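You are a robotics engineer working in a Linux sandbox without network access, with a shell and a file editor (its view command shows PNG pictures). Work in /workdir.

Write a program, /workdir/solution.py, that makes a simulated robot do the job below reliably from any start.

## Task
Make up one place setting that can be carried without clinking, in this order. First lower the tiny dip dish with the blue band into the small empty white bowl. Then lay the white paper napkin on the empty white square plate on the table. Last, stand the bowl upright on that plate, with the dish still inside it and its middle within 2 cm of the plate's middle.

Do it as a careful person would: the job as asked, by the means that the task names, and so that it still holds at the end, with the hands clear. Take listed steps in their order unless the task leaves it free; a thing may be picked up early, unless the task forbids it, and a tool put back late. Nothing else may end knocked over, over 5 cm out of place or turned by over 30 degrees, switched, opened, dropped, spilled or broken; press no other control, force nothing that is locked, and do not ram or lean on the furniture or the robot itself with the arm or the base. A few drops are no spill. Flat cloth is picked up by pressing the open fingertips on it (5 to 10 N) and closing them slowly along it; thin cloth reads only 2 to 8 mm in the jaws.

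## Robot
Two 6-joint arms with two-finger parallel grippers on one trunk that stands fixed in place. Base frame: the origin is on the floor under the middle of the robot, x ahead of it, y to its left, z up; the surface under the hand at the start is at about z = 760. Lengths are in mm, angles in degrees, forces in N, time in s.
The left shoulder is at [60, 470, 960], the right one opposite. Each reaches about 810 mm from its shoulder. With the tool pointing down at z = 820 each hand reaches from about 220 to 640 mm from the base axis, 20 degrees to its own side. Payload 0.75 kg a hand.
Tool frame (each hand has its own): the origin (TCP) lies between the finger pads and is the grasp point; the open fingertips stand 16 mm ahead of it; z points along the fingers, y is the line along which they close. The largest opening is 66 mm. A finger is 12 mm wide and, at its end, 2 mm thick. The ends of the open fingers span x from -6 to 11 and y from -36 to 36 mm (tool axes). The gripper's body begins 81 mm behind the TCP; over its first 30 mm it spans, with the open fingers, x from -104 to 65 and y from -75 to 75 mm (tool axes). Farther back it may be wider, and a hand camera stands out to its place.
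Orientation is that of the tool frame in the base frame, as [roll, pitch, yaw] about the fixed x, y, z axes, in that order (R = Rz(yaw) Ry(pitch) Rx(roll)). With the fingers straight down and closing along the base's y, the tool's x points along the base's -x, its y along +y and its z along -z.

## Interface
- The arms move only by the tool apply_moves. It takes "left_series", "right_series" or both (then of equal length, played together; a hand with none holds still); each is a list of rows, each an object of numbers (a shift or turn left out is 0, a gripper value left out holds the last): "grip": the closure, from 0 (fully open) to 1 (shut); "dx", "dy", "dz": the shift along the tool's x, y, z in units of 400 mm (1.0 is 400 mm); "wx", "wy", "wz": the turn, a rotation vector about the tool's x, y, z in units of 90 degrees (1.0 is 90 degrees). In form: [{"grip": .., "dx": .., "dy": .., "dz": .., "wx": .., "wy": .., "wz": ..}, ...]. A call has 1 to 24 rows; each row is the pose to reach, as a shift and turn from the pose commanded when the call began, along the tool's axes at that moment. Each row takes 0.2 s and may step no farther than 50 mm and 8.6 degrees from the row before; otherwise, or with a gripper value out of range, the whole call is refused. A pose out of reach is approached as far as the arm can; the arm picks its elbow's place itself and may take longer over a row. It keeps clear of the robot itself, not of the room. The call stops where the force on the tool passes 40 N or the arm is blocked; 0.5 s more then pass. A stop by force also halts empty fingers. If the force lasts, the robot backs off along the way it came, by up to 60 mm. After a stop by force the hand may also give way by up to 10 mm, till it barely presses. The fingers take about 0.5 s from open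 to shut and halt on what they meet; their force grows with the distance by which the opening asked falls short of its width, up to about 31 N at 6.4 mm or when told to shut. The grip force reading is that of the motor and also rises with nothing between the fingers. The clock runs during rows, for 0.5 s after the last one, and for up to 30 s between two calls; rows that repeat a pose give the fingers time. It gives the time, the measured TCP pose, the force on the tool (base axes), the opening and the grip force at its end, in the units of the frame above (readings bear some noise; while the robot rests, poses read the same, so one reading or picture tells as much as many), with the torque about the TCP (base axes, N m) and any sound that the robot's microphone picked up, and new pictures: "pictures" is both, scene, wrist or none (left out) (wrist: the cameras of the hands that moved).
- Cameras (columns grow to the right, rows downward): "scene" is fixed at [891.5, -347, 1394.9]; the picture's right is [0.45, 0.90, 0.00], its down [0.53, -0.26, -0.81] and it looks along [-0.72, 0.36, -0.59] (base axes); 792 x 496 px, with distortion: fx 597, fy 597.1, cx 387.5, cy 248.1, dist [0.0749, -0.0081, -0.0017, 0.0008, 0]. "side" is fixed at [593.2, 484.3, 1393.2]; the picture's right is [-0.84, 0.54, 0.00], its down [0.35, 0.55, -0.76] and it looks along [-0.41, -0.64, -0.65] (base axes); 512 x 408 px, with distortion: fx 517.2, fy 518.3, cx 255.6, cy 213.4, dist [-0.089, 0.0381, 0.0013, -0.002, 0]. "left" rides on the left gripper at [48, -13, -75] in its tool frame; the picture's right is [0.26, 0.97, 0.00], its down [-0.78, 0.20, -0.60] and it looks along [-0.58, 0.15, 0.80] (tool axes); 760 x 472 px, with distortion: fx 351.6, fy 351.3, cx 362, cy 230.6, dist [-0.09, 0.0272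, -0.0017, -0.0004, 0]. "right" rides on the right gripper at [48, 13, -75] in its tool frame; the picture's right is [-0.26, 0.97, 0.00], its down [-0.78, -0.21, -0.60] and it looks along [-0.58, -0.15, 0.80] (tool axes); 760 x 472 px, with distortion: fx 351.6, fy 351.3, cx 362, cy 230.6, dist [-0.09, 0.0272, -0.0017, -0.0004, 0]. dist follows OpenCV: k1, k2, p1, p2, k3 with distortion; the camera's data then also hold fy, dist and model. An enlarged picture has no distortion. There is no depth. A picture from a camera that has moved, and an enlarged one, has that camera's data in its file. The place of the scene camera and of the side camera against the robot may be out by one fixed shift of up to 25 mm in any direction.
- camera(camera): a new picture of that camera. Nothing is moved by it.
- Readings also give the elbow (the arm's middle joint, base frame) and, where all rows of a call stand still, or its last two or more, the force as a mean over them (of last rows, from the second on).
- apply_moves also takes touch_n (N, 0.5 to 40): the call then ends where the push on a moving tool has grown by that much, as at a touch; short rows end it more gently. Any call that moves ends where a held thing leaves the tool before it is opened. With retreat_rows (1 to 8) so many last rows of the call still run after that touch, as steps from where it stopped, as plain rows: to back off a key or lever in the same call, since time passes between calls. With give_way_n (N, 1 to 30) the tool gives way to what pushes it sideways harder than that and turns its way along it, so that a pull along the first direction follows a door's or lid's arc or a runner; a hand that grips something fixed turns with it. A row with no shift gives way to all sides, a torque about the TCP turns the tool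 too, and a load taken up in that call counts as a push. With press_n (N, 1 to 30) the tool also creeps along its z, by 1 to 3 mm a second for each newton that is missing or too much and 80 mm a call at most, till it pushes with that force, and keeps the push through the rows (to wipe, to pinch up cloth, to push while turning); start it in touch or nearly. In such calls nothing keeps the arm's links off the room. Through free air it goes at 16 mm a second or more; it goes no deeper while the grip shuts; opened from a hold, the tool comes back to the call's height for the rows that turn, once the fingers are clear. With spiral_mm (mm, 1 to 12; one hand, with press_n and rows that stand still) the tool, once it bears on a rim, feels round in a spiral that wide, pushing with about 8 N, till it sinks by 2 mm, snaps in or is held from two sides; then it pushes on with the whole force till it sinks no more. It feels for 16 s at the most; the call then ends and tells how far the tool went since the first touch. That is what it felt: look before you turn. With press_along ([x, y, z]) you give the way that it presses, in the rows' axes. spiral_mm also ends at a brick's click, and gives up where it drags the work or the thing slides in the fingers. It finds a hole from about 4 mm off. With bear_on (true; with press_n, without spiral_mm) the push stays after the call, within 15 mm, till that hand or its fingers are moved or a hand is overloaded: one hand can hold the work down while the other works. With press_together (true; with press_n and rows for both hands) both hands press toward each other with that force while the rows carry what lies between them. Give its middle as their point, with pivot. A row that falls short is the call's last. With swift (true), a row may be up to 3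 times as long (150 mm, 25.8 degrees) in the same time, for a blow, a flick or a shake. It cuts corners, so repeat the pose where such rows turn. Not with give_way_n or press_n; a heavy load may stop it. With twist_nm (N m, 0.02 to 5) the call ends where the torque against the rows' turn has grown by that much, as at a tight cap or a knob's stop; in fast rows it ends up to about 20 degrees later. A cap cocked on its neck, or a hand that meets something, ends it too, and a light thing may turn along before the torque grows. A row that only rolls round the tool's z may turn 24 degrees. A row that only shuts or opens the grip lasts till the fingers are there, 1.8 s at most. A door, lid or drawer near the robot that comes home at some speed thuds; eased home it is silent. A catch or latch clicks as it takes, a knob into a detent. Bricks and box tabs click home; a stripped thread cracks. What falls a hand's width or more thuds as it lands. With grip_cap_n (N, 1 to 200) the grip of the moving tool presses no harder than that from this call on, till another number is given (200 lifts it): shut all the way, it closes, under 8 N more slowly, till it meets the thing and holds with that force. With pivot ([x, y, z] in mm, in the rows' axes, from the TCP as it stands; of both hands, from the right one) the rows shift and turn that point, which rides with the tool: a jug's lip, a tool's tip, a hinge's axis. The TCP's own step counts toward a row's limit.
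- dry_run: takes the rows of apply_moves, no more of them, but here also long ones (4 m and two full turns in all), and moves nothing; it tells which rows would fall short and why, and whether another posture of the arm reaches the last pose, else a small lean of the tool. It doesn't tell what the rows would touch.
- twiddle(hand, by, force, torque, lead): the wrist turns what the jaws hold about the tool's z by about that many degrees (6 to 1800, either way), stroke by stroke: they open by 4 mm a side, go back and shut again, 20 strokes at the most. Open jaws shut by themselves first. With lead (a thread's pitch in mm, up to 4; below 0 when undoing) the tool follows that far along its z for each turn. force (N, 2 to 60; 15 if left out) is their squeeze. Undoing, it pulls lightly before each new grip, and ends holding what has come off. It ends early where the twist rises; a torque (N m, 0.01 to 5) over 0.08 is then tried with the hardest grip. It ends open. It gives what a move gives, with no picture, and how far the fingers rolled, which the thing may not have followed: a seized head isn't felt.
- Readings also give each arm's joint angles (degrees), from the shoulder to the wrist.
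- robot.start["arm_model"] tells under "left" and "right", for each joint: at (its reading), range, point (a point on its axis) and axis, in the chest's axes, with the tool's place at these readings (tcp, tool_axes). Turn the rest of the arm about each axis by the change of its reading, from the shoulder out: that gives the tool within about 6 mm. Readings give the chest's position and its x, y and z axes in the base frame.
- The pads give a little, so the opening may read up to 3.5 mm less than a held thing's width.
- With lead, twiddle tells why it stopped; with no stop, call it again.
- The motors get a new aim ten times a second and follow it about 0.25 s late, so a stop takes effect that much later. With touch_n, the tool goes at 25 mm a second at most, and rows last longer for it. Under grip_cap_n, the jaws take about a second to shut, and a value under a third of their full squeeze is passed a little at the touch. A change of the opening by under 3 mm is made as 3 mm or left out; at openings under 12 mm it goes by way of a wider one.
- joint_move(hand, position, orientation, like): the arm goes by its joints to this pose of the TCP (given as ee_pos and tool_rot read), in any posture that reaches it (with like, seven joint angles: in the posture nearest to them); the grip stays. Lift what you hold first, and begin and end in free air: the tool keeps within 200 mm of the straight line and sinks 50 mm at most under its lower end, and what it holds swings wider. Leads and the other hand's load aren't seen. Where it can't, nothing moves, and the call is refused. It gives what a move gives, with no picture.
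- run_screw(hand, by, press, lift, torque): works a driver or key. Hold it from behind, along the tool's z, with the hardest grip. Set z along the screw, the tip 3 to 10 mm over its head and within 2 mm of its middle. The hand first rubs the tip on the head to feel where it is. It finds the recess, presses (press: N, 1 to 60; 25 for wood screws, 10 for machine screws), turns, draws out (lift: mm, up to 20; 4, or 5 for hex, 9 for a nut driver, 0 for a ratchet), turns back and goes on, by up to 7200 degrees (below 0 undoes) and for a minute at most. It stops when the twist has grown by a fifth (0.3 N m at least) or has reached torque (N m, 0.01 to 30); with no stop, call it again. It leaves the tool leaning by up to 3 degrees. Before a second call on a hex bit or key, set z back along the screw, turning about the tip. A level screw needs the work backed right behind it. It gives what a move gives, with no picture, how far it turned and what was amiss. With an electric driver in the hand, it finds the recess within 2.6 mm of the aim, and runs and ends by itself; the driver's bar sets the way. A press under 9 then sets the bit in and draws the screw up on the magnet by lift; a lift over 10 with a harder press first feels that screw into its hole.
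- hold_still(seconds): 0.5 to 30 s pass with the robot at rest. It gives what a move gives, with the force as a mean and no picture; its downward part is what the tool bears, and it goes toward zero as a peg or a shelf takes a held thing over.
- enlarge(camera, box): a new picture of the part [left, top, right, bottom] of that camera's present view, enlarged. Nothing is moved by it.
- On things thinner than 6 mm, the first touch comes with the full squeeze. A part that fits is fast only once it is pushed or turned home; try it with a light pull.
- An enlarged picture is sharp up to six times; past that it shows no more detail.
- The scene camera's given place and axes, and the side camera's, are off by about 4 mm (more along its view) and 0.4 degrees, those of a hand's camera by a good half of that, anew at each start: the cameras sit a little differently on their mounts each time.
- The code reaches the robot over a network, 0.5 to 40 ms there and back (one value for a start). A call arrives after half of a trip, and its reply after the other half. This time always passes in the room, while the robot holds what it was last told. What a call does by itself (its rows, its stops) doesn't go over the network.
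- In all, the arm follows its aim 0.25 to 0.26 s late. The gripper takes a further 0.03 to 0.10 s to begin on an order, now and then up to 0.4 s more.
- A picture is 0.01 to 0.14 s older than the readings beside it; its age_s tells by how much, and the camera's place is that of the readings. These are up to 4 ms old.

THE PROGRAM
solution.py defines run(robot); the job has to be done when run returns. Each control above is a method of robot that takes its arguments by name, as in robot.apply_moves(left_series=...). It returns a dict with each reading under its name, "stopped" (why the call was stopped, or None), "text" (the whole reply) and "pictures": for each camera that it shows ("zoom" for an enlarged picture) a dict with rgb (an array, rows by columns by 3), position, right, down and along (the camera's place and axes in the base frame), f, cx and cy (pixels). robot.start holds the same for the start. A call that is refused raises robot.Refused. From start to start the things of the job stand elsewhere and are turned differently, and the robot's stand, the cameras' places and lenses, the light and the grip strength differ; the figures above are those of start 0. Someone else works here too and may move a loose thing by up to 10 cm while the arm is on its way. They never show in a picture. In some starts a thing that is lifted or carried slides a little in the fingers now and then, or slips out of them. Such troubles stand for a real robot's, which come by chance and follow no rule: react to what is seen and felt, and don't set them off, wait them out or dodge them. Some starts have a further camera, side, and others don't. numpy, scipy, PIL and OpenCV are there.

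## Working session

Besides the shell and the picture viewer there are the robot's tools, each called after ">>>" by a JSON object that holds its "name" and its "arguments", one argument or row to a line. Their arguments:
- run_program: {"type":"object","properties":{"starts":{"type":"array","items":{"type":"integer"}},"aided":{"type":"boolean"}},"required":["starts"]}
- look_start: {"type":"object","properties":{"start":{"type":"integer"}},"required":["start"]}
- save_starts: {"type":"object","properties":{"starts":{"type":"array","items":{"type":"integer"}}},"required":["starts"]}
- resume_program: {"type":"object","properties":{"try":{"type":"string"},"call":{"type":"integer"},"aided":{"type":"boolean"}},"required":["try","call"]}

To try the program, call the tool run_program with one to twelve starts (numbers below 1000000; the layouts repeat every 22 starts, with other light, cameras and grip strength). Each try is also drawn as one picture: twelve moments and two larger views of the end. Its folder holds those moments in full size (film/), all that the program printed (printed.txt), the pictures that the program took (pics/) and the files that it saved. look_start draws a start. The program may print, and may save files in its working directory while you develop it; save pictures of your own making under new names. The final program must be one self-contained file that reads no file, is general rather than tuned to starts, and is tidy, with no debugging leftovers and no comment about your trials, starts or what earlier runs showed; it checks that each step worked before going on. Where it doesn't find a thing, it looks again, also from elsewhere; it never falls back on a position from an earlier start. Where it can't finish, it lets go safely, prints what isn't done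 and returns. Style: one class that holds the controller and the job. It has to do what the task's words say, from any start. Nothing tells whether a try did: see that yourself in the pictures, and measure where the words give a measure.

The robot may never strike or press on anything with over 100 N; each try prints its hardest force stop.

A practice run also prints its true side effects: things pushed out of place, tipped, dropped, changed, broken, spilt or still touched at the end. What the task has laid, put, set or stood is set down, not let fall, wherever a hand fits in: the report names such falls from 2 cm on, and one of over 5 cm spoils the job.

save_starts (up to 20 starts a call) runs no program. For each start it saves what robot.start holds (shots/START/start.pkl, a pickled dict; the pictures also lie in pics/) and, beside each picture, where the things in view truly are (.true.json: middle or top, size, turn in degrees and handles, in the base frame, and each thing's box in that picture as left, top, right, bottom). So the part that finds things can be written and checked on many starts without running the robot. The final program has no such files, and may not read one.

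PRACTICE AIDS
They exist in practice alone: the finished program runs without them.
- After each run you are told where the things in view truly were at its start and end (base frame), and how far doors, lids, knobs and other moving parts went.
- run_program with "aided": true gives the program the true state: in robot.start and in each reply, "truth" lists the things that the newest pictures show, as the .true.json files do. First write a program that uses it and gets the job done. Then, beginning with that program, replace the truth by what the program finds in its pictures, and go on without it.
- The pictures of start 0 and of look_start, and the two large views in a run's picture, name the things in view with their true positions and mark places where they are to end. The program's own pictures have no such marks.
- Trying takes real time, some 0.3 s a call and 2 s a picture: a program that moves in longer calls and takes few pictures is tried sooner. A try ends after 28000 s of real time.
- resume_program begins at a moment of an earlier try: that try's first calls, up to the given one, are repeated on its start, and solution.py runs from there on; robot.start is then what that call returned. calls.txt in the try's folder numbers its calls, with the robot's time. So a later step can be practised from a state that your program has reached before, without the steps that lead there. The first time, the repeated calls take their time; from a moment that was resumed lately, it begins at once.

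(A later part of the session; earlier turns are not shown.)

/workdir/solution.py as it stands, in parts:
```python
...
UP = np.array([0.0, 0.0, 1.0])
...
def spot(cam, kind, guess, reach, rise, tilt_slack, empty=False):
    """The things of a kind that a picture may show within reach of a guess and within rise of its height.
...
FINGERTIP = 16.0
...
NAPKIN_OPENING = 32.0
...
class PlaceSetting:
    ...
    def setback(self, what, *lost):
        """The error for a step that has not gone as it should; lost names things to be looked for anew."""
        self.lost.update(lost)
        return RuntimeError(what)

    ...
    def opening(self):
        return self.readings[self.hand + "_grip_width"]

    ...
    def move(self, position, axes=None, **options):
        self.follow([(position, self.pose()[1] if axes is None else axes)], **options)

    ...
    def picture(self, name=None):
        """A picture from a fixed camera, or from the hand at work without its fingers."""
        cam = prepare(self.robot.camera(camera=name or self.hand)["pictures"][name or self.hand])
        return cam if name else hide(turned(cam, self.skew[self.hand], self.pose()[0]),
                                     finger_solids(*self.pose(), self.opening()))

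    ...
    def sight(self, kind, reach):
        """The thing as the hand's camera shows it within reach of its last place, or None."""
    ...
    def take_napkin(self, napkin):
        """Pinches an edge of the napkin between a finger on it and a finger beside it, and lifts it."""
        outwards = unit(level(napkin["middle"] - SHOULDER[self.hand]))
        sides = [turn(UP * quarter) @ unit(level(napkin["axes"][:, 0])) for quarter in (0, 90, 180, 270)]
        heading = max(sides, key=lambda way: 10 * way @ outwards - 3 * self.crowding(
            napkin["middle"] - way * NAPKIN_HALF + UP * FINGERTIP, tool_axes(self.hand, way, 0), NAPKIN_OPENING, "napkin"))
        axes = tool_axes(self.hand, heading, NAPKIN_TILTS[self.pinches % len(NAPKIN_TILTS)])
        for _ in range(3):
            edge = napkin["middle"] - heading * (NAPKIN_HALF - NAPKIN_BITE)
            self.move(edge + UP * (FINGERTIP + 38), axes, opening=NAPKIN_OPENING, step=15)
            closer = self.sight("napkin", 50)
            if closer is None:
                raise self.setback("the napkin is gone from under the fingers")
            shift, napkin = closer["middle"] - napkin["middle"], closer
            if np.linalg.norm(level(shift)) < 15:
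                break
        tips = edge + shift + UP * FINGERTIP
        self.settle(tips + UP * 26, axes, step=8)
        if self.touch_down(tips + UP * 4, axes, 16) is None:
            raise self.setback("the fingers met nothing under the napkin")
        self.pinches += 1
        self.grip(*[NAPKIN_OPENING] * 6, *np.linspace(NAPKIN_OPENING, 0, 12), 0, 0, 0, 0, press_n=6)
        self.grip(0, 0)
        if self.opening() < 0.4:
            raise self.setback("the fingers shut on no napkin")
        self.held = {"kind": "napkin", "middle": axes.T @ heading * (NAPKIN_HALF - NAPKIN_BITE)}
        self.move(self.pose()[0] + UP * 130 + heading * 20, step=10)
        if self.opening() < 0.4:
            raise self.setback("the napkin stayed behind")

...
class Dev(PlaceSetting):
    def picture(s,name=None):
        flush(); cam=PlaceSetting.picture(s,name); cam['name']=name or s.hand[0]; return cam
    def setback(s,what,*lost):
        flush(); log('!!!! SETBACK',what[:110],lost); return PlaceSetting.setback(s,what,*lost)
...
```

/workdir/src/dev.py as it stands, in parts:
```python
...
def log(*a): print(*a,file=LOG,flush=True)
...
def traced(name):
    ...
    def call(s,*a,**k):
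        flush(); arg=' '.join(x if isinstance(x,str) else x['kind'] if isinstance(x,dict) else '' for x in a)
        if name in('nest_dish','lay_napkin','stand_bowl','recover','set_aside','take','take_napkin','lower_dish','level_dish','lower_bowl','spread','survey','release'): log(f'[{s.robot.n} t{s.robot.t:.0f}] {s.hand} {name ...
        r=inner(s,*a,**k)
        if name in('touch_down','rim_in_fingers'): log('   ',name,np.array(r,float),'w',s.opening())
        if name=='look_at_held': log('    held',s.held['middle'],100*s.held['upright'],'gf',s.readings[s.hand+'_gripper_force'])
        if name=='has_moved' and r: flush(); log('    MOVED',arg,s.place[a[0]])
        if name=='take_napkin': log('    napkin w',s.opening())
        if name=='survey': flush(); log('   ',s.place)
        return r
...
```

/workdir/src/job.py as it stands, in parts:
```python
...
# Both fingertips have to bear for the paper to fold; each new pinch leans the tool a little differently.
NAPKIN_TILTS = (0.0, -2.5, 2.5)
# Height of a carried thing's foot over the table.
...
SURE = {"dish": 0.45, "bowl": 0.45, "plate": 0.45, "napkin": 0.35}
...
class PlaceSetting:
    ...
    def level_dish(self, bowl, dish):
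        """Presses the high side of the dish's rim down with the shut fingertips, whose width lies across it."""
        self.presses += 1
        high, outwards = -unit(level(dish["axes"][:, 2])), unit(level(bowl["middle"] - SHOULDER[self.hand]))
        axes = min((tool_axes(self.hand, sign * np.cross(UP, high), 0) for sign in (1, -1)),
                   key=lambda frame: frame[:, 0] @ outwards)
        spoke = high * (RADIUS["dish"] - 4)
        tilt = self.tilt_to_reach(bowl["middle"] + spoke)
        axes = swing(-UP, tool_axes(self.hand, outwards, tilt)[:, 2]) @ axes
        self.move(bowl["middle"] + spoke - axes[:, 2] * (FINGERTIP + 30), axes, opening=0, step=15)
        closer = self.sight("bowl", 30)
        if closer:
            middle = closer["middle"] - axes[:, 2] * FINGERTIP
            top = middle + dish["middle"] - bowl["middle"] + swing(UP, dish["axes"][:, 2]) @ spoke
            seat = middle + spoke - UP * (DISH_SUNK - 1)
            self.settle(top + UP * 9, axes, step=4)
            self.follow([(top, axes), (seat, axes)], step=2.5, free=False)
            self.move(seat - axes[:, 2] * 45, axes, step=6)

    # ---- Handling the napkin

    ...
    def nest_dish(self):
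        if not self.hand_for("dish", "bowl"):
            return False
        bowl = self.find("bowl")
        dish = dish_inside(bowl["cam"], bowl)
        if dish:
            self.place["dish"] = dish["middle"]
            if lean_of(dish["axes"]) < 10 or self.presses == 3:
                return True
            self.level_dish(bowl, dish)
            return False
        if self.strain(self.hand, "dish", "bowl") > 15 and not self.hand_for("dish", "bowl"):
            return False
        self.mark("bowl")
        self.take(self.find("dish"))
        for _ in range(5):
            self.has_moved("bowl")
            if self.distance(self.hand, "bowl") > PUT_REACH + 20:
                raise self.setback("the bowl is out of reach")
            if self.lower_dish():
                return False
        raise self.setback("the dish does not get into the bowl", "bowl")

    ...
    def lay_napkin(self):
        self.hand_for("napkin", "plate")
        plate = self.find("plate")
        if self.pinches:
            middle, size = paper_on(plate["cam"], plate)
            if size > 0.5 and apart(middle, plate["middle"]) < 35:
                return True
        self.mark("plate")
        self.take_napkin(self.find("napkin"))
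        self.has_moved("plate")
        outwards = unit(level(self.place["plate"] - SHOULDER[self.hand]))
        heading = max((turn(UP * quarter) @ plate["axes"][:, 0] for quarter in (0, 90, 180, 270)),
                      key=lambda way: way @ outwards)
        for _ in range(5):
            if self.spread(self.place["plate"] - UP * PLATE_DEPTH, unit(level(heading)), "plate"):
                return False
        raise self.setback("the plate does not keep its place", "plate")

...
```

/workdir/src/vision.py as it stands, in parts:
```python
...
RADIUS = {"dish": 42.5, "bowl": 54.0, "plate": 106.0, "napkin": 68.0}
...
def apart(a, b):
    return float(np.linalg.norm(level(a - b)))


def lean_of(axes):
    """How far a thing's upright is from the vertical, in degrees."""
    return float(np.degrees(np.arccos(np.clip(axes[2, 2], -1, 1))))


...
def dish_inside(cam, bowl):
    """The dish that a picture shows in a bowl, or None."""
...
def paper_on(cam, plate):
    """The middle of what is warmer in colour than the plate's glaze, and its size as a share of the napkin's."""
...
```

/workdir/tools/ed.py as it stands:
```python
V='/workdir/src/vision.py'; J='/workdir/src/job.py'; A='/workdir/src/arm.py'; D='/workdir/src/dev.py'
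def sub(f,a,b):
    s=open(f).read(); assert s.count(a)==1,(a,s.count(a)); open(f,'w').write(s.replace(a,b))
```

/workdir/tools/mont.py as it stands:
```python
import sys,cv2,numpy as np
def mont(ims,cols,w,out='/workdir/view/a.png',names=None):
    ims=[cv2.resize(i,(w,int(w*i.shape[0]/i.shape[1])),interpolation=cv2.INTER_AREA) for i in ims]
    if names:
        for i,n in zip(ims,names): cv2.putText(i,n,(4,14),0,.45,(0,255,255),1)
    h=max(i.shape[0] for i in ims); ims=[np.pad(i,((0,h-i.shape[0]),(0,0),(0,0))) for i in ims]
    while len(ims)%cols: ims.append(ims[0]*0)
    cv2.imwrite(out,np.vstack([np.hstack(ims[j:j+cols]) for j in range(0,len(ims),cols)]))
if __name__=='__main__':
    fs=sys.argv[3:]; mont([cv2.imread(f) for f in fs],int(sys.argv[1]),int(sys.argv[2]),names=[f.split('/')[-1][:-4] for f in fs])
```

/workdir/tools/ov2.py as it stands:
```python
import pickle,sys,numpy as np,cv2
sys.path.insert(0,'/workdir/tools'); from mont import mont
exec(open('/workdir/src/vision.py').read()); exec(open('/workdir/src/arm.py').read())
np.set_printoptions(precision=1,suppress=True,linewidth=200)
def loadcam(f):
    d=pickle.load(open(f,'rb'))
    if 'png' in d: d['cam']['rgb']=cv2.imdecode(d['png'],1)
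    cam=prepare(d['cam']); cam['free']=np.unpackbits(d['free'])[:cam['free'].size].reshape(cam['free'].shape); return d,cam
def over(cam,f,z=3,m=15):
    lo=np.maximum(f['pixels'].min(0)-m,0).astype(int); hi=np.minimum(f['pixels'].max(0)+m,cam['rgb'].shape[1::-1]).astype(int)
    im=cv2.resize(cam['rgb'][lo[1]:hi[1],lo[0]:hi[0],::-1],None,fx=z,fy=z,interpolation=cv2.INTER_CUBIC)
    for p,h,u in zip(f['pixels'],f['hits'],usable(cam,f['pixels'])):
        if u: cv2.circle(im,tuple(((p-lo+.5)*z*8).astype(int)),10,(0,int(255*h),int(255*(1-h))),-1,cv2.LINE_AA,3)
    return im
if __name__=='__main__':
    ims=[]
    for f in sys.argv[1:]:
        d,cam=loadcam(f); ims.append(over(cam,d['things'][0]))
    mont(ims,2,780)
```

>>> {"name": "run_program", "arguments": {
  "starts": [6,7,9,12],
  "aided": true
}}

```text
start 6: the program ran to its end; ended at 53 s after 31 calls; force stops 0; side effects: paper napkin is still touched; picture: runs/023_start6/film.png
truly, at the start (base frame, mm): dip dish middle [568.0, -110.0, 775.0], turned -129.0 degrees; small bowl middle [422.0, 139.0, 788.0], turned -149.0 degrees; paper napkin middle [390.0, -340.0, 761.0], its own corners [[329.0, -305.0, 760.0], [349.0, -397.0, 760.0], [445.0, -379.0, 760.0], [427.0, -286.0, 761.0]], 100% lying open; plate at the table edge middle [340.0, -160.0, 770.0], turned -71.0 degrees; wrapper roller handle middle [259.0, 270.0, 817.0], turned to -0.0 degrees (shut 0.0, open 30.0); dough disc middle [412.0, 328.0, 765.0]; wrapper roller middle [241.0, 394.0, 780.0], turned to 0.0 degrees (shut 0.0, open 360.0); dough disc middle [347.0, 405.0, 765.0]; dumpling middle [705.0, -334.0, 774.0]; flour bowl middle [727.0, 133.0, 790.0], turned -90.0 degrees
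truly, at the end (base frame, mm): dip dish middle [568.0, -110.0, 775.0], turned -129.0 degrees; small bowl middle [422.0, 139.0, 788.0], turned -149.0 degrees; paper napkin middle [358.0, -335.0, 849.0], its own corners [[345.0, -296.0, 902.0], [357.0, -383.0, 897.0], [363.0, -380.0, 800.0], [351.0, -287.0, 807.0]], 15% lying open; plate at the table edge middle [340.0, -160.0, 770.0], turned -71.0 degrees; wrapper roller middle [241.0, 394.0, 780.0], turned to 0.0 degrees (shut 0.0, open 360.0); wrapper roller swivel middle [226.0, 529.0, 781.0], turned to 0.0 degrees (shut 0.0, open 360.0); dough disc middle [347.0, 405.0, 765.0]; wrapper roller handle middle [259.0, 270.0, 817.0], turned to -0.0 degrees (shut 0.0, open 30.0); dough disc middle [412.0, 328.0, 765.0]; teaspoon middle [500.0, -580.0, 767.0], turned -10.0 degrees; chopsticks middle [460.0, -660.0, 764.0], turned -2.0 degrees; dough piece middle [552.0, 471.0, 772.0]; dumpling middle [705.0, -334.0, 774.0]; dough piece middle [566.0, 497.0, 773.0]; finished dumpling wrapper middle [331.0, 738.0, 769.0], its own corners [[302.0, 768.0, 769.0], [303.0, 710.0, 769.0], [361.0, 708.0, 770.0], [360.0, 767.0, 769.0]], 100% lying open; dumpling middle [714.0, -407.0, 773.0]
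truly, parts that move: wrapper roller handle turns from 0 (shut) to 30 (open) degrees: -0 at the start, -0 to -0 on the way, -0 at the end; wrapper roller turns from 0 (shut) to 360 (open) degrees: 0 at the start, 0 to 0 on the way, 0 at the end; wrapper roller swivel turns from 0 (shut) to 360 (open) degrees: 0 at the start, 0 to 0 on the way, 0 at the end

start 7: the program ran to its end; ended at 84 s after 43 calls; force stops 0; side effects: paper napkin is still touched; picture: runs/023_start7/film.png
truly, at the start (base frame, mm): dip dish middle [512.0, -120.0, 775.0], turned 138.0 degrees; small bowl middle [390.0, 131.0, 788.0], turned -135.0 degrees; paper napkin middle [390.0, -340.0, 761.0], its own corners [[329.0, -305.0, 760.0], [349.0, -397.0, 760.0], [445.0, -379.0, 760.0], [427.0, -286.0, 761.0]], 100% lying open; plate at the table edge middle [308.0, -102.0, 770.0], turned 65.0 degrees; wrapper roller handle middle [259.0, 270.0, 817.0], turned to -0.0 degrees (shut 0.0, open 30.0); dough disc middle [412.0, 328.0, 765.0]; wrapper roller middle [241.0, 394.0, 780.0], turned to 0.0 degrees (shut 0.0, open 360.0)
truly, at the end (base frame, mm): dip dish middle [512.0, -120.0, 775.0], turned 138.0 degrees; small bowl middle [390.0, 131.0, 788.0], turned -135.0 degrees; paper napkin middle [362.0, -339.0, 865.0], its own corners [[340.0, -305.0, 911.0], [375.0, -378.0, 908.0], [380.0, -386.0, 823.0], [364.0, -292.0, 823.0]], 25% lying open; plate at the table edge middle [308.0, -102.0, 770.0], turned 65.0 degrees; wrapper roller middle [241.0, 394.0, 780.0], turned to 0.0 degrees (shut 0.0, open 360.0); wrapper roller swivel middle [226.0, 529.0, 781.0], turned to 0.0 degrees (shut 0.0, open 360.0); dough disc middle [347.0, 405.0,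 765.0]; wrapper roller handle middle [259.0, 270.0, 817.0], turned to -0.0 degrees (shut 0.0, open 30.0); dough disc middle [412.0, 328.0, 765.0]; teaspoon middle [500.0, -580.0, 767.0], turned -10.0 degrees; chopsticks middle [460.0, -660.0, 764.0], turned -2.0 degrees; dumpling middle [705.0, -334.0, 774.0]; dumpling middle [714.0, -407.0, 773.0]; finished dumpling wrapper middle [373.0, 745.0, 774.0], its own corners [[346.0, 773.0, 776.0], [345.0, 718.0, 773.0], [404.0, 722.0, 776.0], [401.0, 773.0, 775.0]], 100% lying open; plate of wrappers middle [327.0, 754.0, 770.0], turned -88.0 degrees; dumpling middle [743.0, -328.0, 773.0]
truly, parts that move: wrapper roller handle turns from 0 (shut) to 30 (open) degrees: -0 at the start, -0 to -0 on the way, -0 at the end; wrapper roller turns from 0 (shut) to 360 (open) degrees: 0 at the start, 0 to 0 on the way, 0 at the end; wrapper roller swivel turns from 0 (shut) to 360 (open) degrees: 0 at the start, 0 to 0 on the way, 0 at the end

start 9: the program ran to its end; ended at 70 s after 47 calls; force stops 0; side effects: none; picture: runs/023_start9/film.png
truly, at the start (base frame, mm): dip dish middle [555.0, -80.0, 775.0], turned -135.0 degrees; small bowl middle [377.0, 71.0, 788.0], turned 7.0 degrees; paper napkin middle [440.0, -340.0, 761.0], its own corners [[379.0, -305.0, 760.0], [399.0, -397.0, 760.0], [495.0, -379.0, 760.0], [477.0, -286.0, 761.0]], 100% lying open; plate at the table edge middle [357.0, -158.0, 770.0], turned -160.0 degrees; wrapper roller handle middle [309.0, 270.0, 817.0], turned to -0.0 degrees (shut 0.0, open 30.0); teaspoon middle [550.0, -580.0, 767.0], turned -10.0 degrees; dumpling middle [755.0, -334.0, 774.0]; dough disc middle [462.0, 328.0, 765.0]; wrapper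 roller middle [291.0, 394.0, 780.0], turned to 0.0 degrees (shut 0.0, open 360.0)
truly, at the end (base frame, mm): dip dish middle [555.0, -80.0, 775.0], turned -135.0 degrees; small bowl middle [377.0, 71.0, 788.0], turned 7.0 degrees; paper napkin middle [432.0, -366.0, 765.0], its own corners [[472.0, -325.0, 775.0], [471.0, -407.0, 760.0], [445.0, -411.0, 760.0], [424.0, -319.0, 760.0]], 61% lying open; plate at the table edge middle [357.0, -158.0, 770.0], turned -160.0 degrees; wrapper roller middle [291.0, 394.0, 780.0], turned to 0.0 degrees (shut 0.0, open 360.0); wrapper roller swivel middle [276.0, 529.0, 781.0], turned to 0.0 degrees (shut 0.0, open 360.0); wrapper roller handle middle [309.0, 270.0, 817.0], turned to -0.0 degrees (shut 0.0, open 30.0); dough disc middle [397.0, 405.0, 765.0]; teaspoon middle [550.0, -580.0, 767.0], turned -10.0 degrees; dough disc middle [462.0, 328.0, 765.0]; chopsticks middle [510.0, -660.0, 764.0], turned -2.0 degrees; dumpling middle [755.0, -334.0, 774.0]; dumpling middle [764.0, -407.0, 773.0]; finished dumpling wrapper middle [381.0, 738.0, 769.0], its own corners [[352.0, 767.0, 769.0], [353.0, 710.0, 769.0], [411.0, 708.0, 770.0], [410.0, 767.0, 769.0]], 100% lying open; finished dumpling wrapper middle [386.0, 744.0, 770.0], its own corners [[358.0, 773.0, 770.0], [358.0, 717.0, 770.0], [415.0, 715.0, 770.0], [414.0, 772.0, 771.0]], 100% lying open; dumpling middle [781.0, -476.0, 774.0]
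truly, parts that move: wrapper roller handle turns from 0 (shut) to 30 (open) degrees: -0 at the start, -0 to -0 on the way, -0 at the end; wrapper roller turns from 0 (shut) to 360 (open) degrees: 0 at the start, 0 to 0 on the way, 0 at the end; wrapper roller swivel turns from 0 (shut) to 360 (open) degrees: 0 at the start, 0 to 0 on the way, 0 at the end

start 12: the program ran to its end; ended at 58 s after 41 calls; force stops 0; side effects: paper napkin is still touched; picture: runs/023_start12/film.png
truly, at the start (base frame, mm): dip dish middle [614.0, 108.0, 775.0], turned 48.0 degrees; small bowl middle [373.0, 120.0, 788.0], turned -84.0 degrees; paper napkin middle [440.0, -240.0, 761.0], its own corners [[379.0, -205.0, 760.0], [399.0, -297.0, 760.0], [495.0, -279.0, 760.0], [477.0, -186.0, 761.0]], 100% lying open; plate at the table edge middle [420.0, -50.0, 770.0], turned -90.0 degrees; wrapper roller handle middle [308.0, 370.0, 817.0], turned to -0.0 degrees (shut 0.0, open 30.0); dough disc middle [462.0, 428.0, 765.0]; wrapper roller middle [291.0, 494.0, 780.0], turned to 0.0 degrees (shut 0.0, open 360.0); dough disc middle [397.0, 505.0, 765.0]
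truly, at the end (base frame, mm): dip dish middle [614.0, 108.0, 775.0], turned 48.0 degrees; small bowl middle [373.0, 120.0, 788.0], turned -84.0 degrees; paper napkin middle [421.0, -237.0, 855.0], its own corners [[385.0, -212.0, 888.0], [415.0, -283.0, 900.0], [442.0, -279.0, 808.0], [412.0, -189.0, 814.0]], 27% lying open; plate at the table edge middle [420.0, -50.0, 770.0], turned -90.0 degrees; wrapper roller handle middle [308.0, 370.0, 817.0], turned to -0.0 degrees (shut 0.0, open 30.0); wrapper roller middle [291.0, 494.0, 780.0], turned to 0.0 degrees (shut 0.0, open 360.0); dough disc middle [397.0, 505.0, 765.0]; wrapper roller swivel middle [276.0, 629.0, 781.0], turned to 0.0 degrees (shut 0.0, open 360.0); dough disc middle [462.0, 428.0, 765.0]; teaspoon middle [550.0, -480.0, 767.0], turned -10.0 degrees; chopsticks middle [510.0, -560.0, 764.0], turned -2.0 degrees; dumpling middle [755.0, -234.0, 774.0]; dumpling middle [764.0, -307.0, 773.0]; dumpling middle [799.0, -294.0, 773.0]; dumpling middle [781.0, -376.0, 774.0]; dough piece middle [602.0, 571.0, 772.0]
truly, parts that move: wrapper roller handle turns from 0 (shut) to 30 (open) degrees: -0 at the start, -0 to -0 on the way, -0 at the end; wrapper roller turns from 0 (shut) to 360 (open) degrees: 0 at the start, 0 to 0 on the way, 0 at the end; wrapper roller swivel turns from 0 (shut) to 360 (open) degrees: 0 at the start, 0 to 0 on the way, 0 at the end
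```

```bash
cd /workdir && for s in 6 7 9 12; do echo == $s; tools/lg runs/023_start$s/log.txt | grep 'RESULT\|grip z\|touch_d\|STOP' | cut -c1-110; done
```

```text
== 6
 touch_down 6.585630231656296 w 31.7
 grip z 778.0 -> 777.0 w 0.0 lean -5.8
 grip z 777.0 -> 777.1 w 0.0 lean -5.9
 grip z 777.1 -> 777.3 w 13.8 lean -5.9
RESULT -7 failed the fingers shut on no napkin [-4. -2. 0.]
 touch_down 6.013109317168528 w 31.5
 grip z 777.1 -> 776.7 w 1.6 lean -3.4
 grip z 776.7 -> 776.8 w 1.6 lean -3.6
RESULT -5 ok w 1.6 T:[358 -335 848] top 902.0 open 0.15
== 7
 touch_down 5.961869201449417 w 31.5
 grip z 778.1 -> 776.1 w 1.3 lean -5.5
 grip z 776.1 -> 776.5 w 1.7 lean -5.6
RESULT -7 failed the napkin stayed behind [-12. -1. 0.]
 touch_down 6.121015328531257 w 31.5
 grip z 778.0 -> 776.4 w 1.5 lean -4.1
 grip z 776.4 -> 776.8 w 0.0 lean -4.3
 grip z 776.8 -> 777.3 w 14.1 lean -4.4
RESULT -5 failed the fingers shut on no napkin [-8. 1. 2.]
 touch_down 11.10589377822589 w 32.1
 grip z 777.6 -> 776.5 w 1.7 lean -2.0
 grip z 776.5 -> 776.8 w 1.5 lean -1.9
RESULT -3 ok w 1.7 T:[362 -339 865] top 911.0 open 0.25
== 9
 touch_down -7.722721508280188 w 31.7
 grip z 779.2 -> 777.0 w 0.0 lean -5.6
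 grip z 777.0 -> 777.2 w 0.0 lean -5.8
 grip z 777.2 -> 777.7 w 14.0 lean -5.9
RESULT -7 failed the fingers shut on no napkin [-4. 0. 0.]
 touch_down -4.277488443375546 w 31.3
 grip z 778.4 -> 777.1 w 0.4 lean -3.4
 grip z 777.1 -> 777.2 w 0.4 lean -3.3
RESULT -5 failed the napkin stayed behind [-19. -17. 88.]
RESULT -3 failed the napkin is not where it was [-4. -26. 4.]
RESULT -1 failed the napkin is not where it was [-4. -26. 4.]
RESULT 1 failed the napkin is not where it was [-4. -26. 4.]
== 12
 grip z 812.1 -> 811.7 w 32.0 lean -7.2
RESULT -7 failed the napkin is gone from under [0. 0. 0.]
 grip z 813.2 -> 812.4 w 32.0 lean -5.0
RESULT -5 failed the napkin is gone from under [0. 0. 0.]
 grip z 812.9 -> 812.7 w 32.0 lean -2.9
RESULT -3 failed the napkin is gone from under [0. 0. 0.]
 touch_down -4.437056407423825 w 31.9
 grip z 777.3 -> 776.8 w 1.6 lean 0.6
 grip z 776.8 -> 777.1 w 1.6 lean 0.7
RESULT -1 ok w 1.6 T:[421 -237 855] top 900.0 open 0.27
```

```bash
cd /workdir && tools/lg runs/023_start12/log.txt | grep '_napkin' | cut -c1-100; tools/lg runs/023_start9/log.txt | grep '_napkin' | cut -c1-100; ls runs/023_start9/*.jpg | tail -8 | xargs -n1 basename | tr '\n' ' '; python3 tools/mont.py 3 520 runs/023_start12/0{2,3}_r_napkin.jpg $(ls runs/023_start12/*_r_napkin.jpg | tail -1) $(ls runs/023_start9/*_r_napkin.jpg | tail -2) runs/023_start9/film/11*
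```

```text
 02_r_napkin b0.71 s0.71 v0.93 [440.2 -237.3 758.8] lean 0.0 T:[440 -240 761] top 764.0 open 1.0
[8 t16] right take_napkin napkin
 03_r_napkin b0.33 s0.67 v0.59 [436.1 -247.9 765.5] lean 0.0 T:[440 -240 761] top 764.0 open 1.0
 04_r_napkin b0.71 s0.71 v0.89 [439.5 -236.2 758.7] lean 0.0 T:[440 -240 761] top 764.0 open 1.0
[16 t24] right take_napkin napkin
 05_r_napkin b0.35 s0.69 v0.61 [435.8 -245.1 767.3] lean 0.0 T:[440 -240 761] top 764.0 open 1.0
 06_r_napkin b0.71 s0.71 v0.93 [441. -236.5 759. ] lean 0.0 T:[440 -240 761] top 764.0 open 1.0
[24 t32] right take_napkin napkin
 07_r_napkin b0.33 s0.69 v0.61 [435.6 -244.6 767.8] lean 0.0 T:[440 -240 761] top 764.0 open 1.0
 08_r_napkin b0.72 s0.72 v0.92 [441.8 -237. 758.7] lean 0.0 T:[440 -240 761] top 764.0 open 1.0
[32 t40] right take_napkin napkin
 09_r_napkin b0.38 s0.71 v0.76 [433.5 -231. 761.7] lean 0.0 T:[440 -240 761] top 764.0 open 1.0
 02_r_napkin b0.80 s0.80 v0.90 [439.7 -344.1 765.7] lean 0.0 T:[440 -340 761] top 764.0 open 1.0
[8 t15] right take_napkin napkin
 03_r_napkin b0.48 s0.72 v0.62 [439. -353.7 766.9] lean 0.0 T:[440 -340 761] top 764.0 open 1.0
 04_r_napkin b0.79 s0.79 v0.91 [437.6 -343.8 766. ] lean 0.0 T:[436 -340 761] top 763.0 open 1.0
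[22 t37] right take_napkin napkin
 05_r_napkin b0.52 s0.75 v0.71 [433.7 -343.9 762.7] lean 0.0 T:[436 -340 761] top 763.0 open 1.0
 06_r_napkin b0.05 s0.39 v0.84 [455.3 -364.7 757.7] lean 0.0 T:[432 -366 765] top 779.0 open 0.61
 07_r_napkin b0.19 s0.39 v0.96 [541.9 -372.7 764.4] lean 0.0 T:[432 -366 765] top 778.0 open 0.61
 08_r_napkin b0.06 s0.49 v0.55 [344.5 -375.7 751.8] lean 0.0 T:[432 -366 765] top 778.0 open 0.61
 09_r_napkin b0.06 s0.39 v0.82 [452.4 -358.6 753.7] lean 0.0 T:[432 -366 765] top 778.0 open 0.61
 10_r_napkin b0.07 s0.49 v0.55 [344.9 -372.8 751.9] lean 0.0 T:[432 -366 765] top 778.0 open 0.61
 11_r_napkin b0.14 s0.31 v0.84 [543.8 -384. 761.8] lean 0.0 T:[432 -366 765] top 778.0 open 0.61
04_r_napkin.jpg 05_r_napkin.jpg 06_r_napkin.jpg 07_r_napkin.jpg 08_r_napkin.jpg 09_r_napkin.jpg 10_r_napkin.jpg 11_r_napkin.jpg 
```

View /workdir/view/a.png

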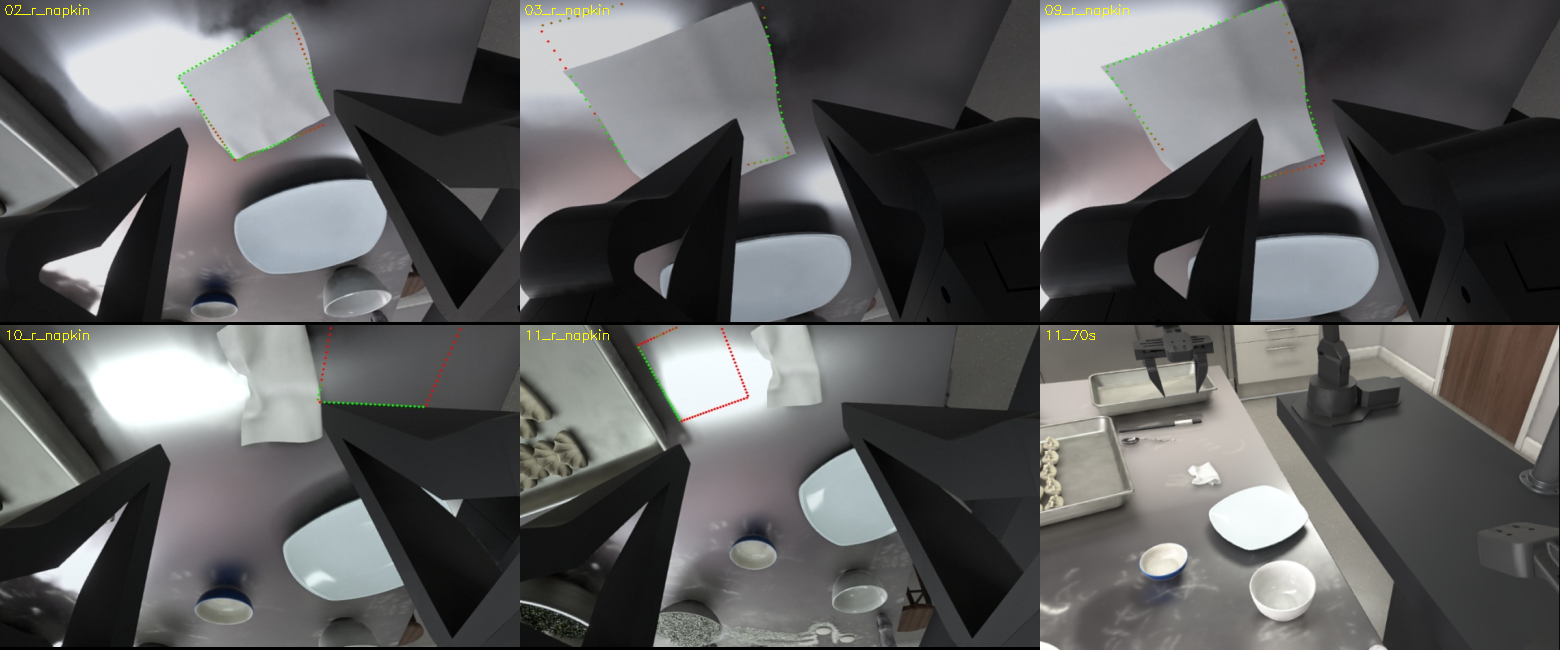

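```bash
cd /workdir && python3 - <<'E'
exec(open('/workdir/tools/ed.py').read())
sub(J,'''            self.move(edge + UP * (FINGERTIP + 38), axes, opening=NAPKIN_OPENING, step=15)
            closer = self.sight("napkin", 50)
            if closer is None:
                raise self.setback("the napkin is gone from under the fingers")
            shift, napkin = closer["middle"] - napkin["middle"], closer
''','''            self.move(edge + UP * (FINGERTIP + 48), axes, opening=NAPKIN_OPENING, step=15)
            closer = [thing for thing in spot(self.picture(), "napkin", napkin["middle"], 40, 8, 0.5) if thing["score"] > 0.5]
            if not closer:
                raise self.setback("the napkin is gone from under the fingers")
            shift, napkin = closer[0]["middle"] - napkin["middle"], closer[0]
''')
sub(J,'''        if self.opening() < 0.4:
            raise self.setback("the fingers shut on no napkin")''','''        if self.opening() < 0.9:
            raise self.setback("the fingers shut on too little of the napkin")''')
E
(cat src/{vision,arm,job,dev,exp_nap}.py; echo 'TILTS=(6,4,2,0)') > solution.py
```

```text
(no output)
```

>>> {"name": "run_program", "arguments": {
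  "starts": [6,9,12],
  "aided": true
}}

```text
start 6: the program ran to its end; ended at 56 s after 33 calls; force stops 0; side effects: paper napkin is still touched; picture: runs/024_start6/film.png
truly, at the start (base frame, mm): dip dish middle [568.0, -110.0, 775.0], turned -129.0 degrees; small bowl middle [422.0, 139.0, 788.0], turned -149.0 degrees; paper napkin middle [390.0, -340.0, 761.0], its own corners [[329.0, -305.0, 760.0], [349.0, -397.0, 760.0], [445.0, -379.0, 760.0], [427.0, -286.0, 761.0]], 100% lying open; plate at the table edge middle [340.0, -160.0, 770.0], turned -71.0 degrees; wrapper roller handle middle [259.0, 270.0, 817.0], turned to -0.0 degrees (shut 0.0, open 30.0); dough disc middle [412.0, 328.0, 765.0]; wrapper roller middle [241.0, 394.0, 780.0], turned to 0.0 degrees (shut 0.0, open 360.0); dough disc middle [347.0, 405.0, 765.0]; dumpling middle [705.0, -334.0, 774.0]; flour bowl middle [727.0, 133.0, 790.0], turned -90.0 degrees
truly, at the end (base frame, mm): dip dish middle [568.0, -110.0, 775.0], turned -129.0 degrees; small bowl middle [422.0, 139.0, 788.0], turned -149.0 degrees; paper napkin middle [379.0, -330.0, 845.0], its own corners [[370.0, -288.0, 898.0], [398.0, -372.0, 896.0], [403.0, -372.0, 798.0], [365.0, -286.0, 800.0]], 13% lying open; plate at the table edge middle [340.0, -160.0, 770.0], turned -71.0 degrees; wrapper roller middle [241.0, 394.0, 780.0], turned to 0.0 degrees (shut 0.0, open 360.0); wrapper roller swivel middle [226.0, 529.0, 781.0], turned to 0.0 degrees (shut 0.0, open 360.0); dough disc middle [347.0, 405.0, 765.0]; wrapper roller handle middle [259.0, 270.0, 817.0], turned to -0.0 degrees (shut 0.0, open 30.0); dough disc middle [412.0, 328.0, 765.0]; teaspoon middle [500.0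, -580.0, 767.0], turned -10.0 degrees; dumpling middle [705.0, -334.0, 774.0]; chopsticks middle [460.0, -660.0, 764.0], turned -2.0 degrees; dough piece middle [552.0, 471.0, 772.0]; dumpling middle [714.0, -407.0, 773.0]; dough piece middle [566.0, 497.0, 773.0]; finished dumpling wrapper middle [331.0, 738.0, 769.0], its own corners [[302.0, 768.0, 769.0], [303.0, 710.0, 769.0], [361.0, 708.0, 770.0], [360.0, 767.0, 769.0]], 100% lying open
truly, parts that move: wrapper roller handle turns from 0 (shut) to 30 (open) degrees: -0 at the start, -0 to -0 on the way, -0 at the end; wrapper roller turns from 0 (shut) to 360 (open) degrees: 0 at the start, 0 to 0 on the way, 0 at the end; wrapper roller swivel turns from 0 (shut) to 360 (open) degrees: 0 at the start, 0 to 0 on the way, 0 at the end

start 9: the program ran to its end; ended at 53 s after 30 calls; force stops 0; side effects: paper napkin is still touched; picture: runs/024_start9/film.png
truly, at the start (base frame, mm): dip dish middle [555.0, -80.0, 775.0], turned -135.0 degrees; small bowl middle [377.0, 71.0, 788.0], turned 7.0 degrees; paper napkin middle [440.0, -340.0, 761.0], its own corners [[379.0, -305.0, 760.0], [399.0, -397.0, 760.0], [495.0, -379.0, 760.0], [477.0, -286.0, 761.0]], 100% lying open; plate at the table edge middle [357.0, -158.0, 770.0], turned -160.0 degrees; wrapper roller handle middle [309.0, 270.0, 817.0], turned to -0.0 degrees (shut 0.0, open 30.0); teaspoon middle [550.0, -580.0, 767.0], turned -10.0 degrees; dumpling middle [755.0, -334.0, 774.0]; dough disc middle [462.0, 328.0, 765.0]; wrapper roller middle [291.0, 394.0, 780.0], turned to 0.0 degrees (shut 0.0, open 360.0)
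truly, at the end (base frame, mm): dip dish middle [555.0, -80.0, 775.0], turned -135.0 degrees; small bowl middle [377.0, 71.0, 788.0], turned 7.0 degrees; paper napkin middle [431.0, -348.0, 853.0], its own corners [[411.0, -302.0, 899.0], [431.0, -384.0, 909.0], [456.0, -398.0, 817.0], [423.0, -311.0, 802.0]], 17% lying open; plate at the table edge middle [357.0, -158.0, 770.0], turned -160.0 degrees; wrapper roller middle [291.0, 394.0, 780.0], turned to 0.0 degrees (shut 0.0, open 360.0); wrapper roller swivel middle [276.0, 529.0, 781.0], turned to 0.0 degrees (shut 0.0, open 360.0); wrapper roller handle middle [309.0, 270.0, 817.0], turned to -0.0 degrees (shut 0.0, open 30.0); dough disc middle [397.0, 405.0, 765.0]; teaspoon middle [550.0, -580.0, 767.0], turned -10.0 degrees; dough disc middle [462.0, 328.0, 765.0]; chopsticks middle [510.0, -660.0, 764.0], turned -2.0 degrees; dumpling middle [755.0, -334.0, 774.0]; dumpling middle [764.0, -407.0, 773.0]; finished dumpling wrapper middle [381.0, 738.0, 769.0], its own corners [[352.0, 767.0, 769.0], [353.0, 710.0, 769.0], [411.0, 708.0, 770.0], [410.0, 767.0, 769.0]], 100% lying open; dumpling middle [793.0, -328.0, 773.0]; finished dumpling wrapper middle [386.0, 744.0, 770.0], its own corners [[358.0, 773.0, 770.0], [358.0, 717.0, 770.0], [415.0, 715.0, 770.0], [414.0, 772.0, 771.0]], 100% lying open
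truly, parts that move: wrapper roller handle turns from 0 (shut) to 30 (open) degrees: -0 at the start, -0 to -0 on the way, -0 at the end; wrapper roller turns from 0 (shut) to 360 (open) degrees: 0 at the start, 0 to 0 on the way, 0 at the end; wrapper roller swivel turns from 0 (shut) to 360 (open) degrees: 0 at the start, 0 to 0 on the way, 0 at the end

start 12: the program ran to its end; ended at 73 s after 44 calls; force stops 0; side effects: paper napkin is still touched; picture: runs/024_start12/film.png
truly, at the start (base frame, mm): dip dish middle [614.0, 108.0, 775.0], turned 48.0 degrees; small bowl middle [373.0, 120.0, 788.0], turned -84.0 degrees; paper napkin middle [440.0, -240.0, 761.0], its own corners [[379.0, -205.0, 760.0], [399.0, -297.0, 760.0], [495.0, -279.0, 760.0], [477.0, -186.0, 761.0]], 100% lying open; plate at the table edge middle [420.0, -50.0, 770.0], turned -90.0 degrees; wrapper roller handle middle [308.0, 370.0, 817.0], turned to -0.0 degrees (shut 0.0, open 30.0); dough disc middle [462.0, 428.0, 765.0]; wrapper roller middle [291.0, 494.0, 780.0], turned to 0.0 degrees (shut 0.0, open 360.0); dough disc middle [397.0, 505.0, 765.0]
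truly, at the end (base frame, mm): dip dish middle [614.0, 108.0, 775.0], turned 48.0 degrees; small bowl middle [373.0, 120.0, 788.0], turned -84.0 degrees; paper napkin middle [410.0, -247.0, 861.0], its own corners [[424.0, -208.0, 906.0], [385.0, -282.0, 908.0], [421.0, -302.0, 827.0], [416.0, -210.0, 811.0]], 24% lying open; plate at the table edge middle [420.0, -50.0, 770.0], turned -90.0 degrees; wrapper roller handle middle [308.0, 370.0, 817.0], turned to -0.0 degrees (shut 0.0, open 30.0); wrapper roller middle [291.0, 494.0, 780.0], turned to 0.0 degrees (shut 0.0, open 360.0); dough disc middle [397.0, 505.0, 765.0]; wrapper roller swivel middle [276.0, 629.0, 781.0], turned to 0.0 degrees (shut 0.0, open 360.0); dough disc middle [462.0, 428.0, 765.0]; teaspoon middle [550.0, -480.0, 767.0], turned -10.0 degrees; chopsticks middle [510.0, -560.0, 764.0], turned -2.0 degrees; dumpling middle [755.0, -234.0, 774.0]; dumpling middle [764.0, -307.0, 773.0]; dumpling middle [793.0, -227.0, 773.0]; dumpling middle [799.0, -294.0, 773.0]; dumpling middle [781.0, -376.0, 774.0]
truly, parts that move: wrapper roller handle turns from 0 (shut) to 30 (open) degrees: -0 at the start, -0 to -0 on the way, -0 at the end; wrapper roller turns from 0 (shut) to 360 (open) degrees: 0 at the start, 0 to 0 on the way, 0 at the end; wrapper roller swivel turns from 0 (shut) to 360 (open) degrees: 0 at the start, 0 to 0 on the way, 0 at the end
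```

```bash
cd /workdir; for s in 6 9 12; do echo == $s; tools/lg runs/024_start$s/log.txt | grep 'RESULT\|grip z\|touch_d\|STOP\|r_napkin' | cut -c1-100; done
```

```text
== 6
 02_r_napkin b0.63 s0.64 v0.86 [379.8 -345.4 758.2] lean 0.0 T:[390 -340 761] top 764.0 open 1.0
 03_r_napkin b0.82 s0.82 v0.78 [381.9 -328.9 751.9] lean 0.0 T:[390 -340 761] top 764.0 open 1.0
 04_r_napkin b0.75 s0.75 v0.71 [386.1 -327.1 751. ] lean 0.0 T:[390 -340 761] top 764.0 open 1.0
 touch_down 7.663633031297536 w 32.2
 grip z 778.7 -> 776.2 w 0.0 lean 6.9
 grip z 776.2 -> 776.1 w 0.0 lean 6.8
 grip z 776.1 -> 777.2 w 13.8 lean 7.3
RESULT 6 failed the fingers shut on too little [11. 5. 0.]
 05_r_napkin b0.72 s0.72 v1.00 [389.1 -336. 751.9] lean 0.0 T:[401 -335 761] top 765.0 open 1.0
 06_r_napkin b0.77 s0.77 v0.76 [394.5 -323.1 750.3] lean 0.0 T:[401 -335 761] top 765.0 open 1.0
 touch_down 7.811656723901365 w 32.0
 grip z 778.1 -> 776.0 w 1.4 lean 5.0
 grip z 776.0 -> 776.4 w 1.4 lean 5.1
RESULT 4 ok w 1.4 T:[379 -330 845] top 898.0 open 0.13
== 9
 02_r_napkin b0.80 s0.80 v0.91 [439.9 -344.1 765.6] lean 0.0 T:[440 -340 761] top 764.0 open 1.0
 03_r_napkin b0.77 s0.77 v0.71 [437.6 -345.7 763.2] lean 0.0 T:[440 -340 761] top 764.0 open 1.0
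 touch_down -5.2898033132350974 w 32.0
 STOP 14 stopped in row 16 (right hand): the held thing left the tool
 grip z 776.6 -> 777.2 w 13.7 lean 5.9
RESULT 6 failed stopped in row 16 (right hand) [4. 4. 0.]
 04_r_napkin b0.75 s0.75 v0.99 [443.7 -339. 764.8] lean 0.0 T:[444 -336 761] top 767.0 open 1.0
 05_r_napkin b0.72 s0.72 v0.70 [441.9 -340.8 761.9] lean 0.0 T:[444 -336 761] top 767.0 open 1.0
 touch_down -4.593627303513017 w 32.4
 grip z 777.3 -> 776.7 w 1.4 lean 5.2
 grip z 776.7 -> 776.9 w 1.4 lean 5.2
RESULT 4 ok w 1.4 T:[431 -348 853] top 909.0 open 0.17
== 12
 02_r_napkin b0.73 s0.73 v0.86 [433.7 -235.6 759.6] lean 0.0 T:[440 -240 761] top 764.0 open 1.0
 03_r_napkin b0.78 s0.78 v0.68 [428.3 -228.2 761.3] lean 0.0 T:[440 -240 761] top 764.0 open 1.0
 touch_down -1.4791962231247453 w 32.2
 grip z 779.8 -> 778.5 w 0.0 lean 6.8
 grip z 778.5 -> 779.2 w 0.0 lean 6.9
 grip z 779.2 -> 780.0 w 14.0 lean 7.0
RESULT 6 failed the fingers shut on too little [-5. -8. 0.]
 04_r_napkin b0.70 s0.70 v1.00 [432.5 -242.5 753.4] lean 0.0 T:[435 -248 761] top 770.0 open 1.0
 05_r_napkin b0.68 s0.71 v0.78 [427.6 -233.5 759.1] lean 0.0 T:[435 -248 761] top 770.0 open 1.0
 touch_down -0.4524818862346365 w 32.0
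 STOP 28 stopped in row 15 (right hand): the held thing left the tool
 grip z 777.9 -> 778.4 w 14.3 lean 3.7
RESULT 4 failed stopped in row 15 (right hand) [-8. 0. 1.]
 06_r_napkin b0.59 s0.73 v0.88 [422.5 -243.8 757.6] lean 0.0 T:[427 -248 762] top 774.0 open 1.0
 07_r_napkin b0.74 s0.75 v0.77 [422.2 -233.8 757.1] lean 0.0 T:[427 -248 762] top 774.0 open 1.0
 touch_down 0.38796886325906144 w 31.9
 grip z 777.5 -> 777.8 w 1.6 lean 2.9
 grip z 777.8 -> 778.3 w 1.6 lean 2.9
RESULT 2 ok w 1.6 T:[410 -247 861] top 908.0 open 0.24
```

```bash
cd /workdir && cat > /tmp/pp.py <<'E'
exec(open('/workdir/tools/ov2.py').read().split("if __name__")[0])
import glob,re
ims=[]
for r in sys.argv[1:]:
    L=open(r+'/log.txt').read().split('\n')
    i=[i for i,l in enumerate(L) if l.strip().startswith('paper')][-1]
    n=L[i+1].split()[0]; d,cam=loadcam(f'{r}/{n}.pkl'); t=d['things'][0]
    m,s=paper_on(cam,t); T=d['truth']
    print(r,m-t['middle'],'%.2f'%s,np.array(T['paper napkin']['centre'])-T['plate at the table edge']['centre'],T['paper napkin']['lies_open'])
    im=cam['rgb'][:300,200:700,::-1].copy(); ims.append(im)
mont(ims,3,520)
E
python3 /tmp/pp.py runs/021_start{5,2,3,6,7,8}
```

```text
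runs/021_start5 [ 11.3   7.1 -10.3] 0.72 [9. 3. 3.] 0.8
runs/021_start2 [ 16.2   4.8 -10.2] 0.81 [11.  3.  2.] 0.91
runs/021_start3 [ 20.3  10.2 -10.1] 0.75 [20.  9.  2.] 0.91
runs/021_start6 [ 15.4   0.4 -10.5] 0.56 [13.  3.  2.] 0.76
runs/021_start7 [ 11.5  11.8 -10.3] 0.74 [9. 7. 3.] 0.83
runs/021_start8 [ 8.9 19.  -9.9] 0.66 [12. 12.  3.] 0.82
```

View /workdir/view/a.png

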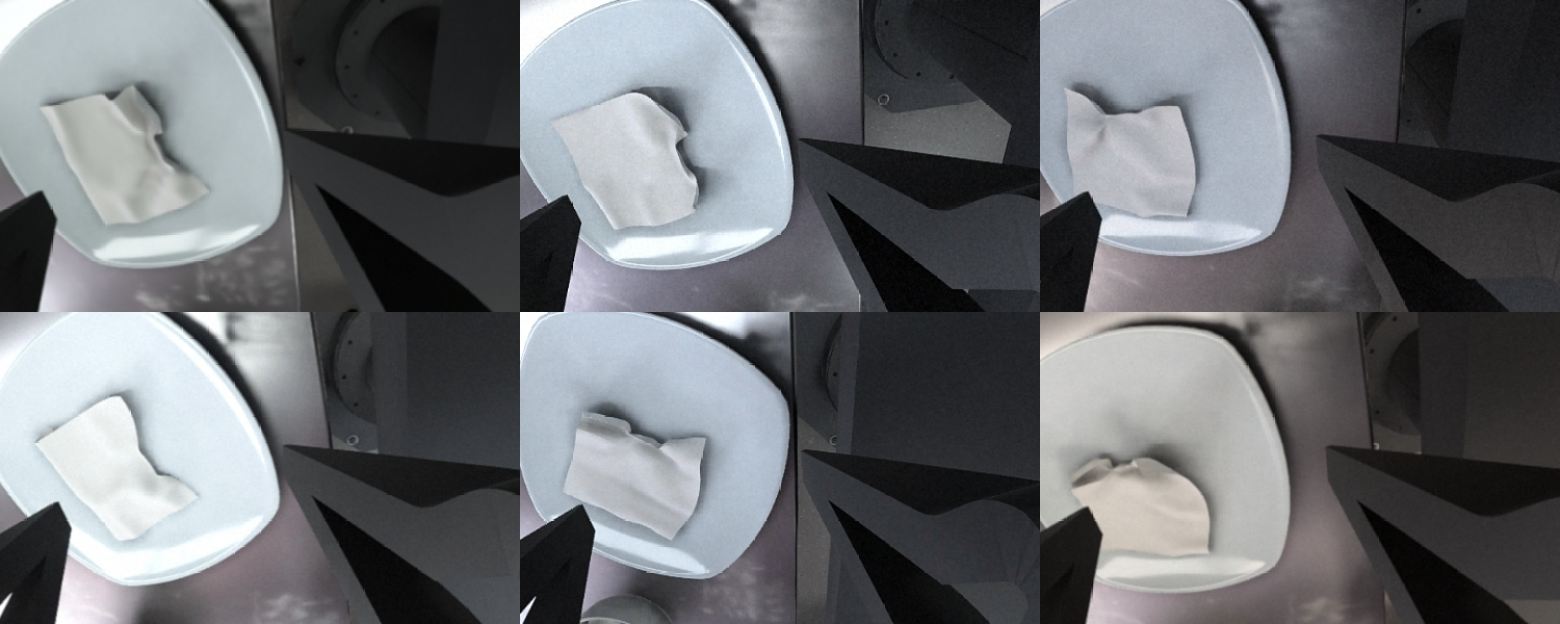

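```bash
cd /workdir && python3 - <<'E'
exec(open('/workdir/tools/ed.py').read())
sub(J,'NAPKIN_TILTS = (0.0, -2.5, 2.5)','NAPKIN_TILTS = (0.0, -2.0, 1.5)')
sub(J,'if size > 0.5 and apart(middle, plate["middle"]) < 35:','if size > 0.33 and apart(middle, plate["middle"]) < 45:')
sub(J,'''        """Presses the high side of the dish's rim down with the shut fingertips, whose width lies across it."""
        self.presses += 1
        high, outwards''','''        """Returns whether the dish may stay as it sits in the bowl.

        If not, the shut fingertips press the high side of its rim down, a little farther out at each press.
        """
        if lean_of(dish["axes"]) < 10 or self.presses == 4:
            self.presses = 0
            return True
        high, outwards''')
sub(J,'''        spoke = high * (RADIUS["dish"] - 4)
''','''        spoke = high * (RADIUS["dish"] - 2 + 2 * (self.presses % 3))
        self.presses += 1
''')
sub(J,'''            self.move(seat - axes[:, 2] * 45, axes, step=6)
''','''            self.move(seat - axes[:, 2] * 45, axes, step=6)
        return False
''')
sub(J,'''            if lean_of(dish["axes"]) < 10 or self.presses == 3:
                return True
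            self.level_dish(bowl, dish)
            return False
''','''            return self.level_dish(bowl, dish)
''')
sub(J,'''        if bowls and bowls[0]["belief"] > SURE["bowl"] and apart(bowls[0]["middle"], seat) < 15 \\
                and dish_inside(plate["cam"], bowls[0]):
            return True
''','''        if bowls and bowls[0]["belief"] > SURE["bowl"] and apart(bowls[0]["middle"], seat) < 15:
            dish = dish_inside(plate["cam"], bowls[0])
            if dish:
                self.place["bowl"] = bowls[0]["middle"]
                return self.level_dish(bowls[0], dish)
''')
sub(D,"if name in('nest_dish','lay_napkin','stand_bowl','recover','set_aside','take','take_napkin','lower_dish','level_dish',","if name=='level_dish' and lean_of(a[1]['axes'])>=10 or name in('nest_dish','lay_napkin','stand_bowl','recover','set_aside','take','take_napkin','lower_dish',")
sub(D,"if name in('touch_down','rim_in_fingers'): log","if name in('touch_down','rim_in_fingers') and r is not None: log")
E
tools/mk
```

```text
(no output)
```

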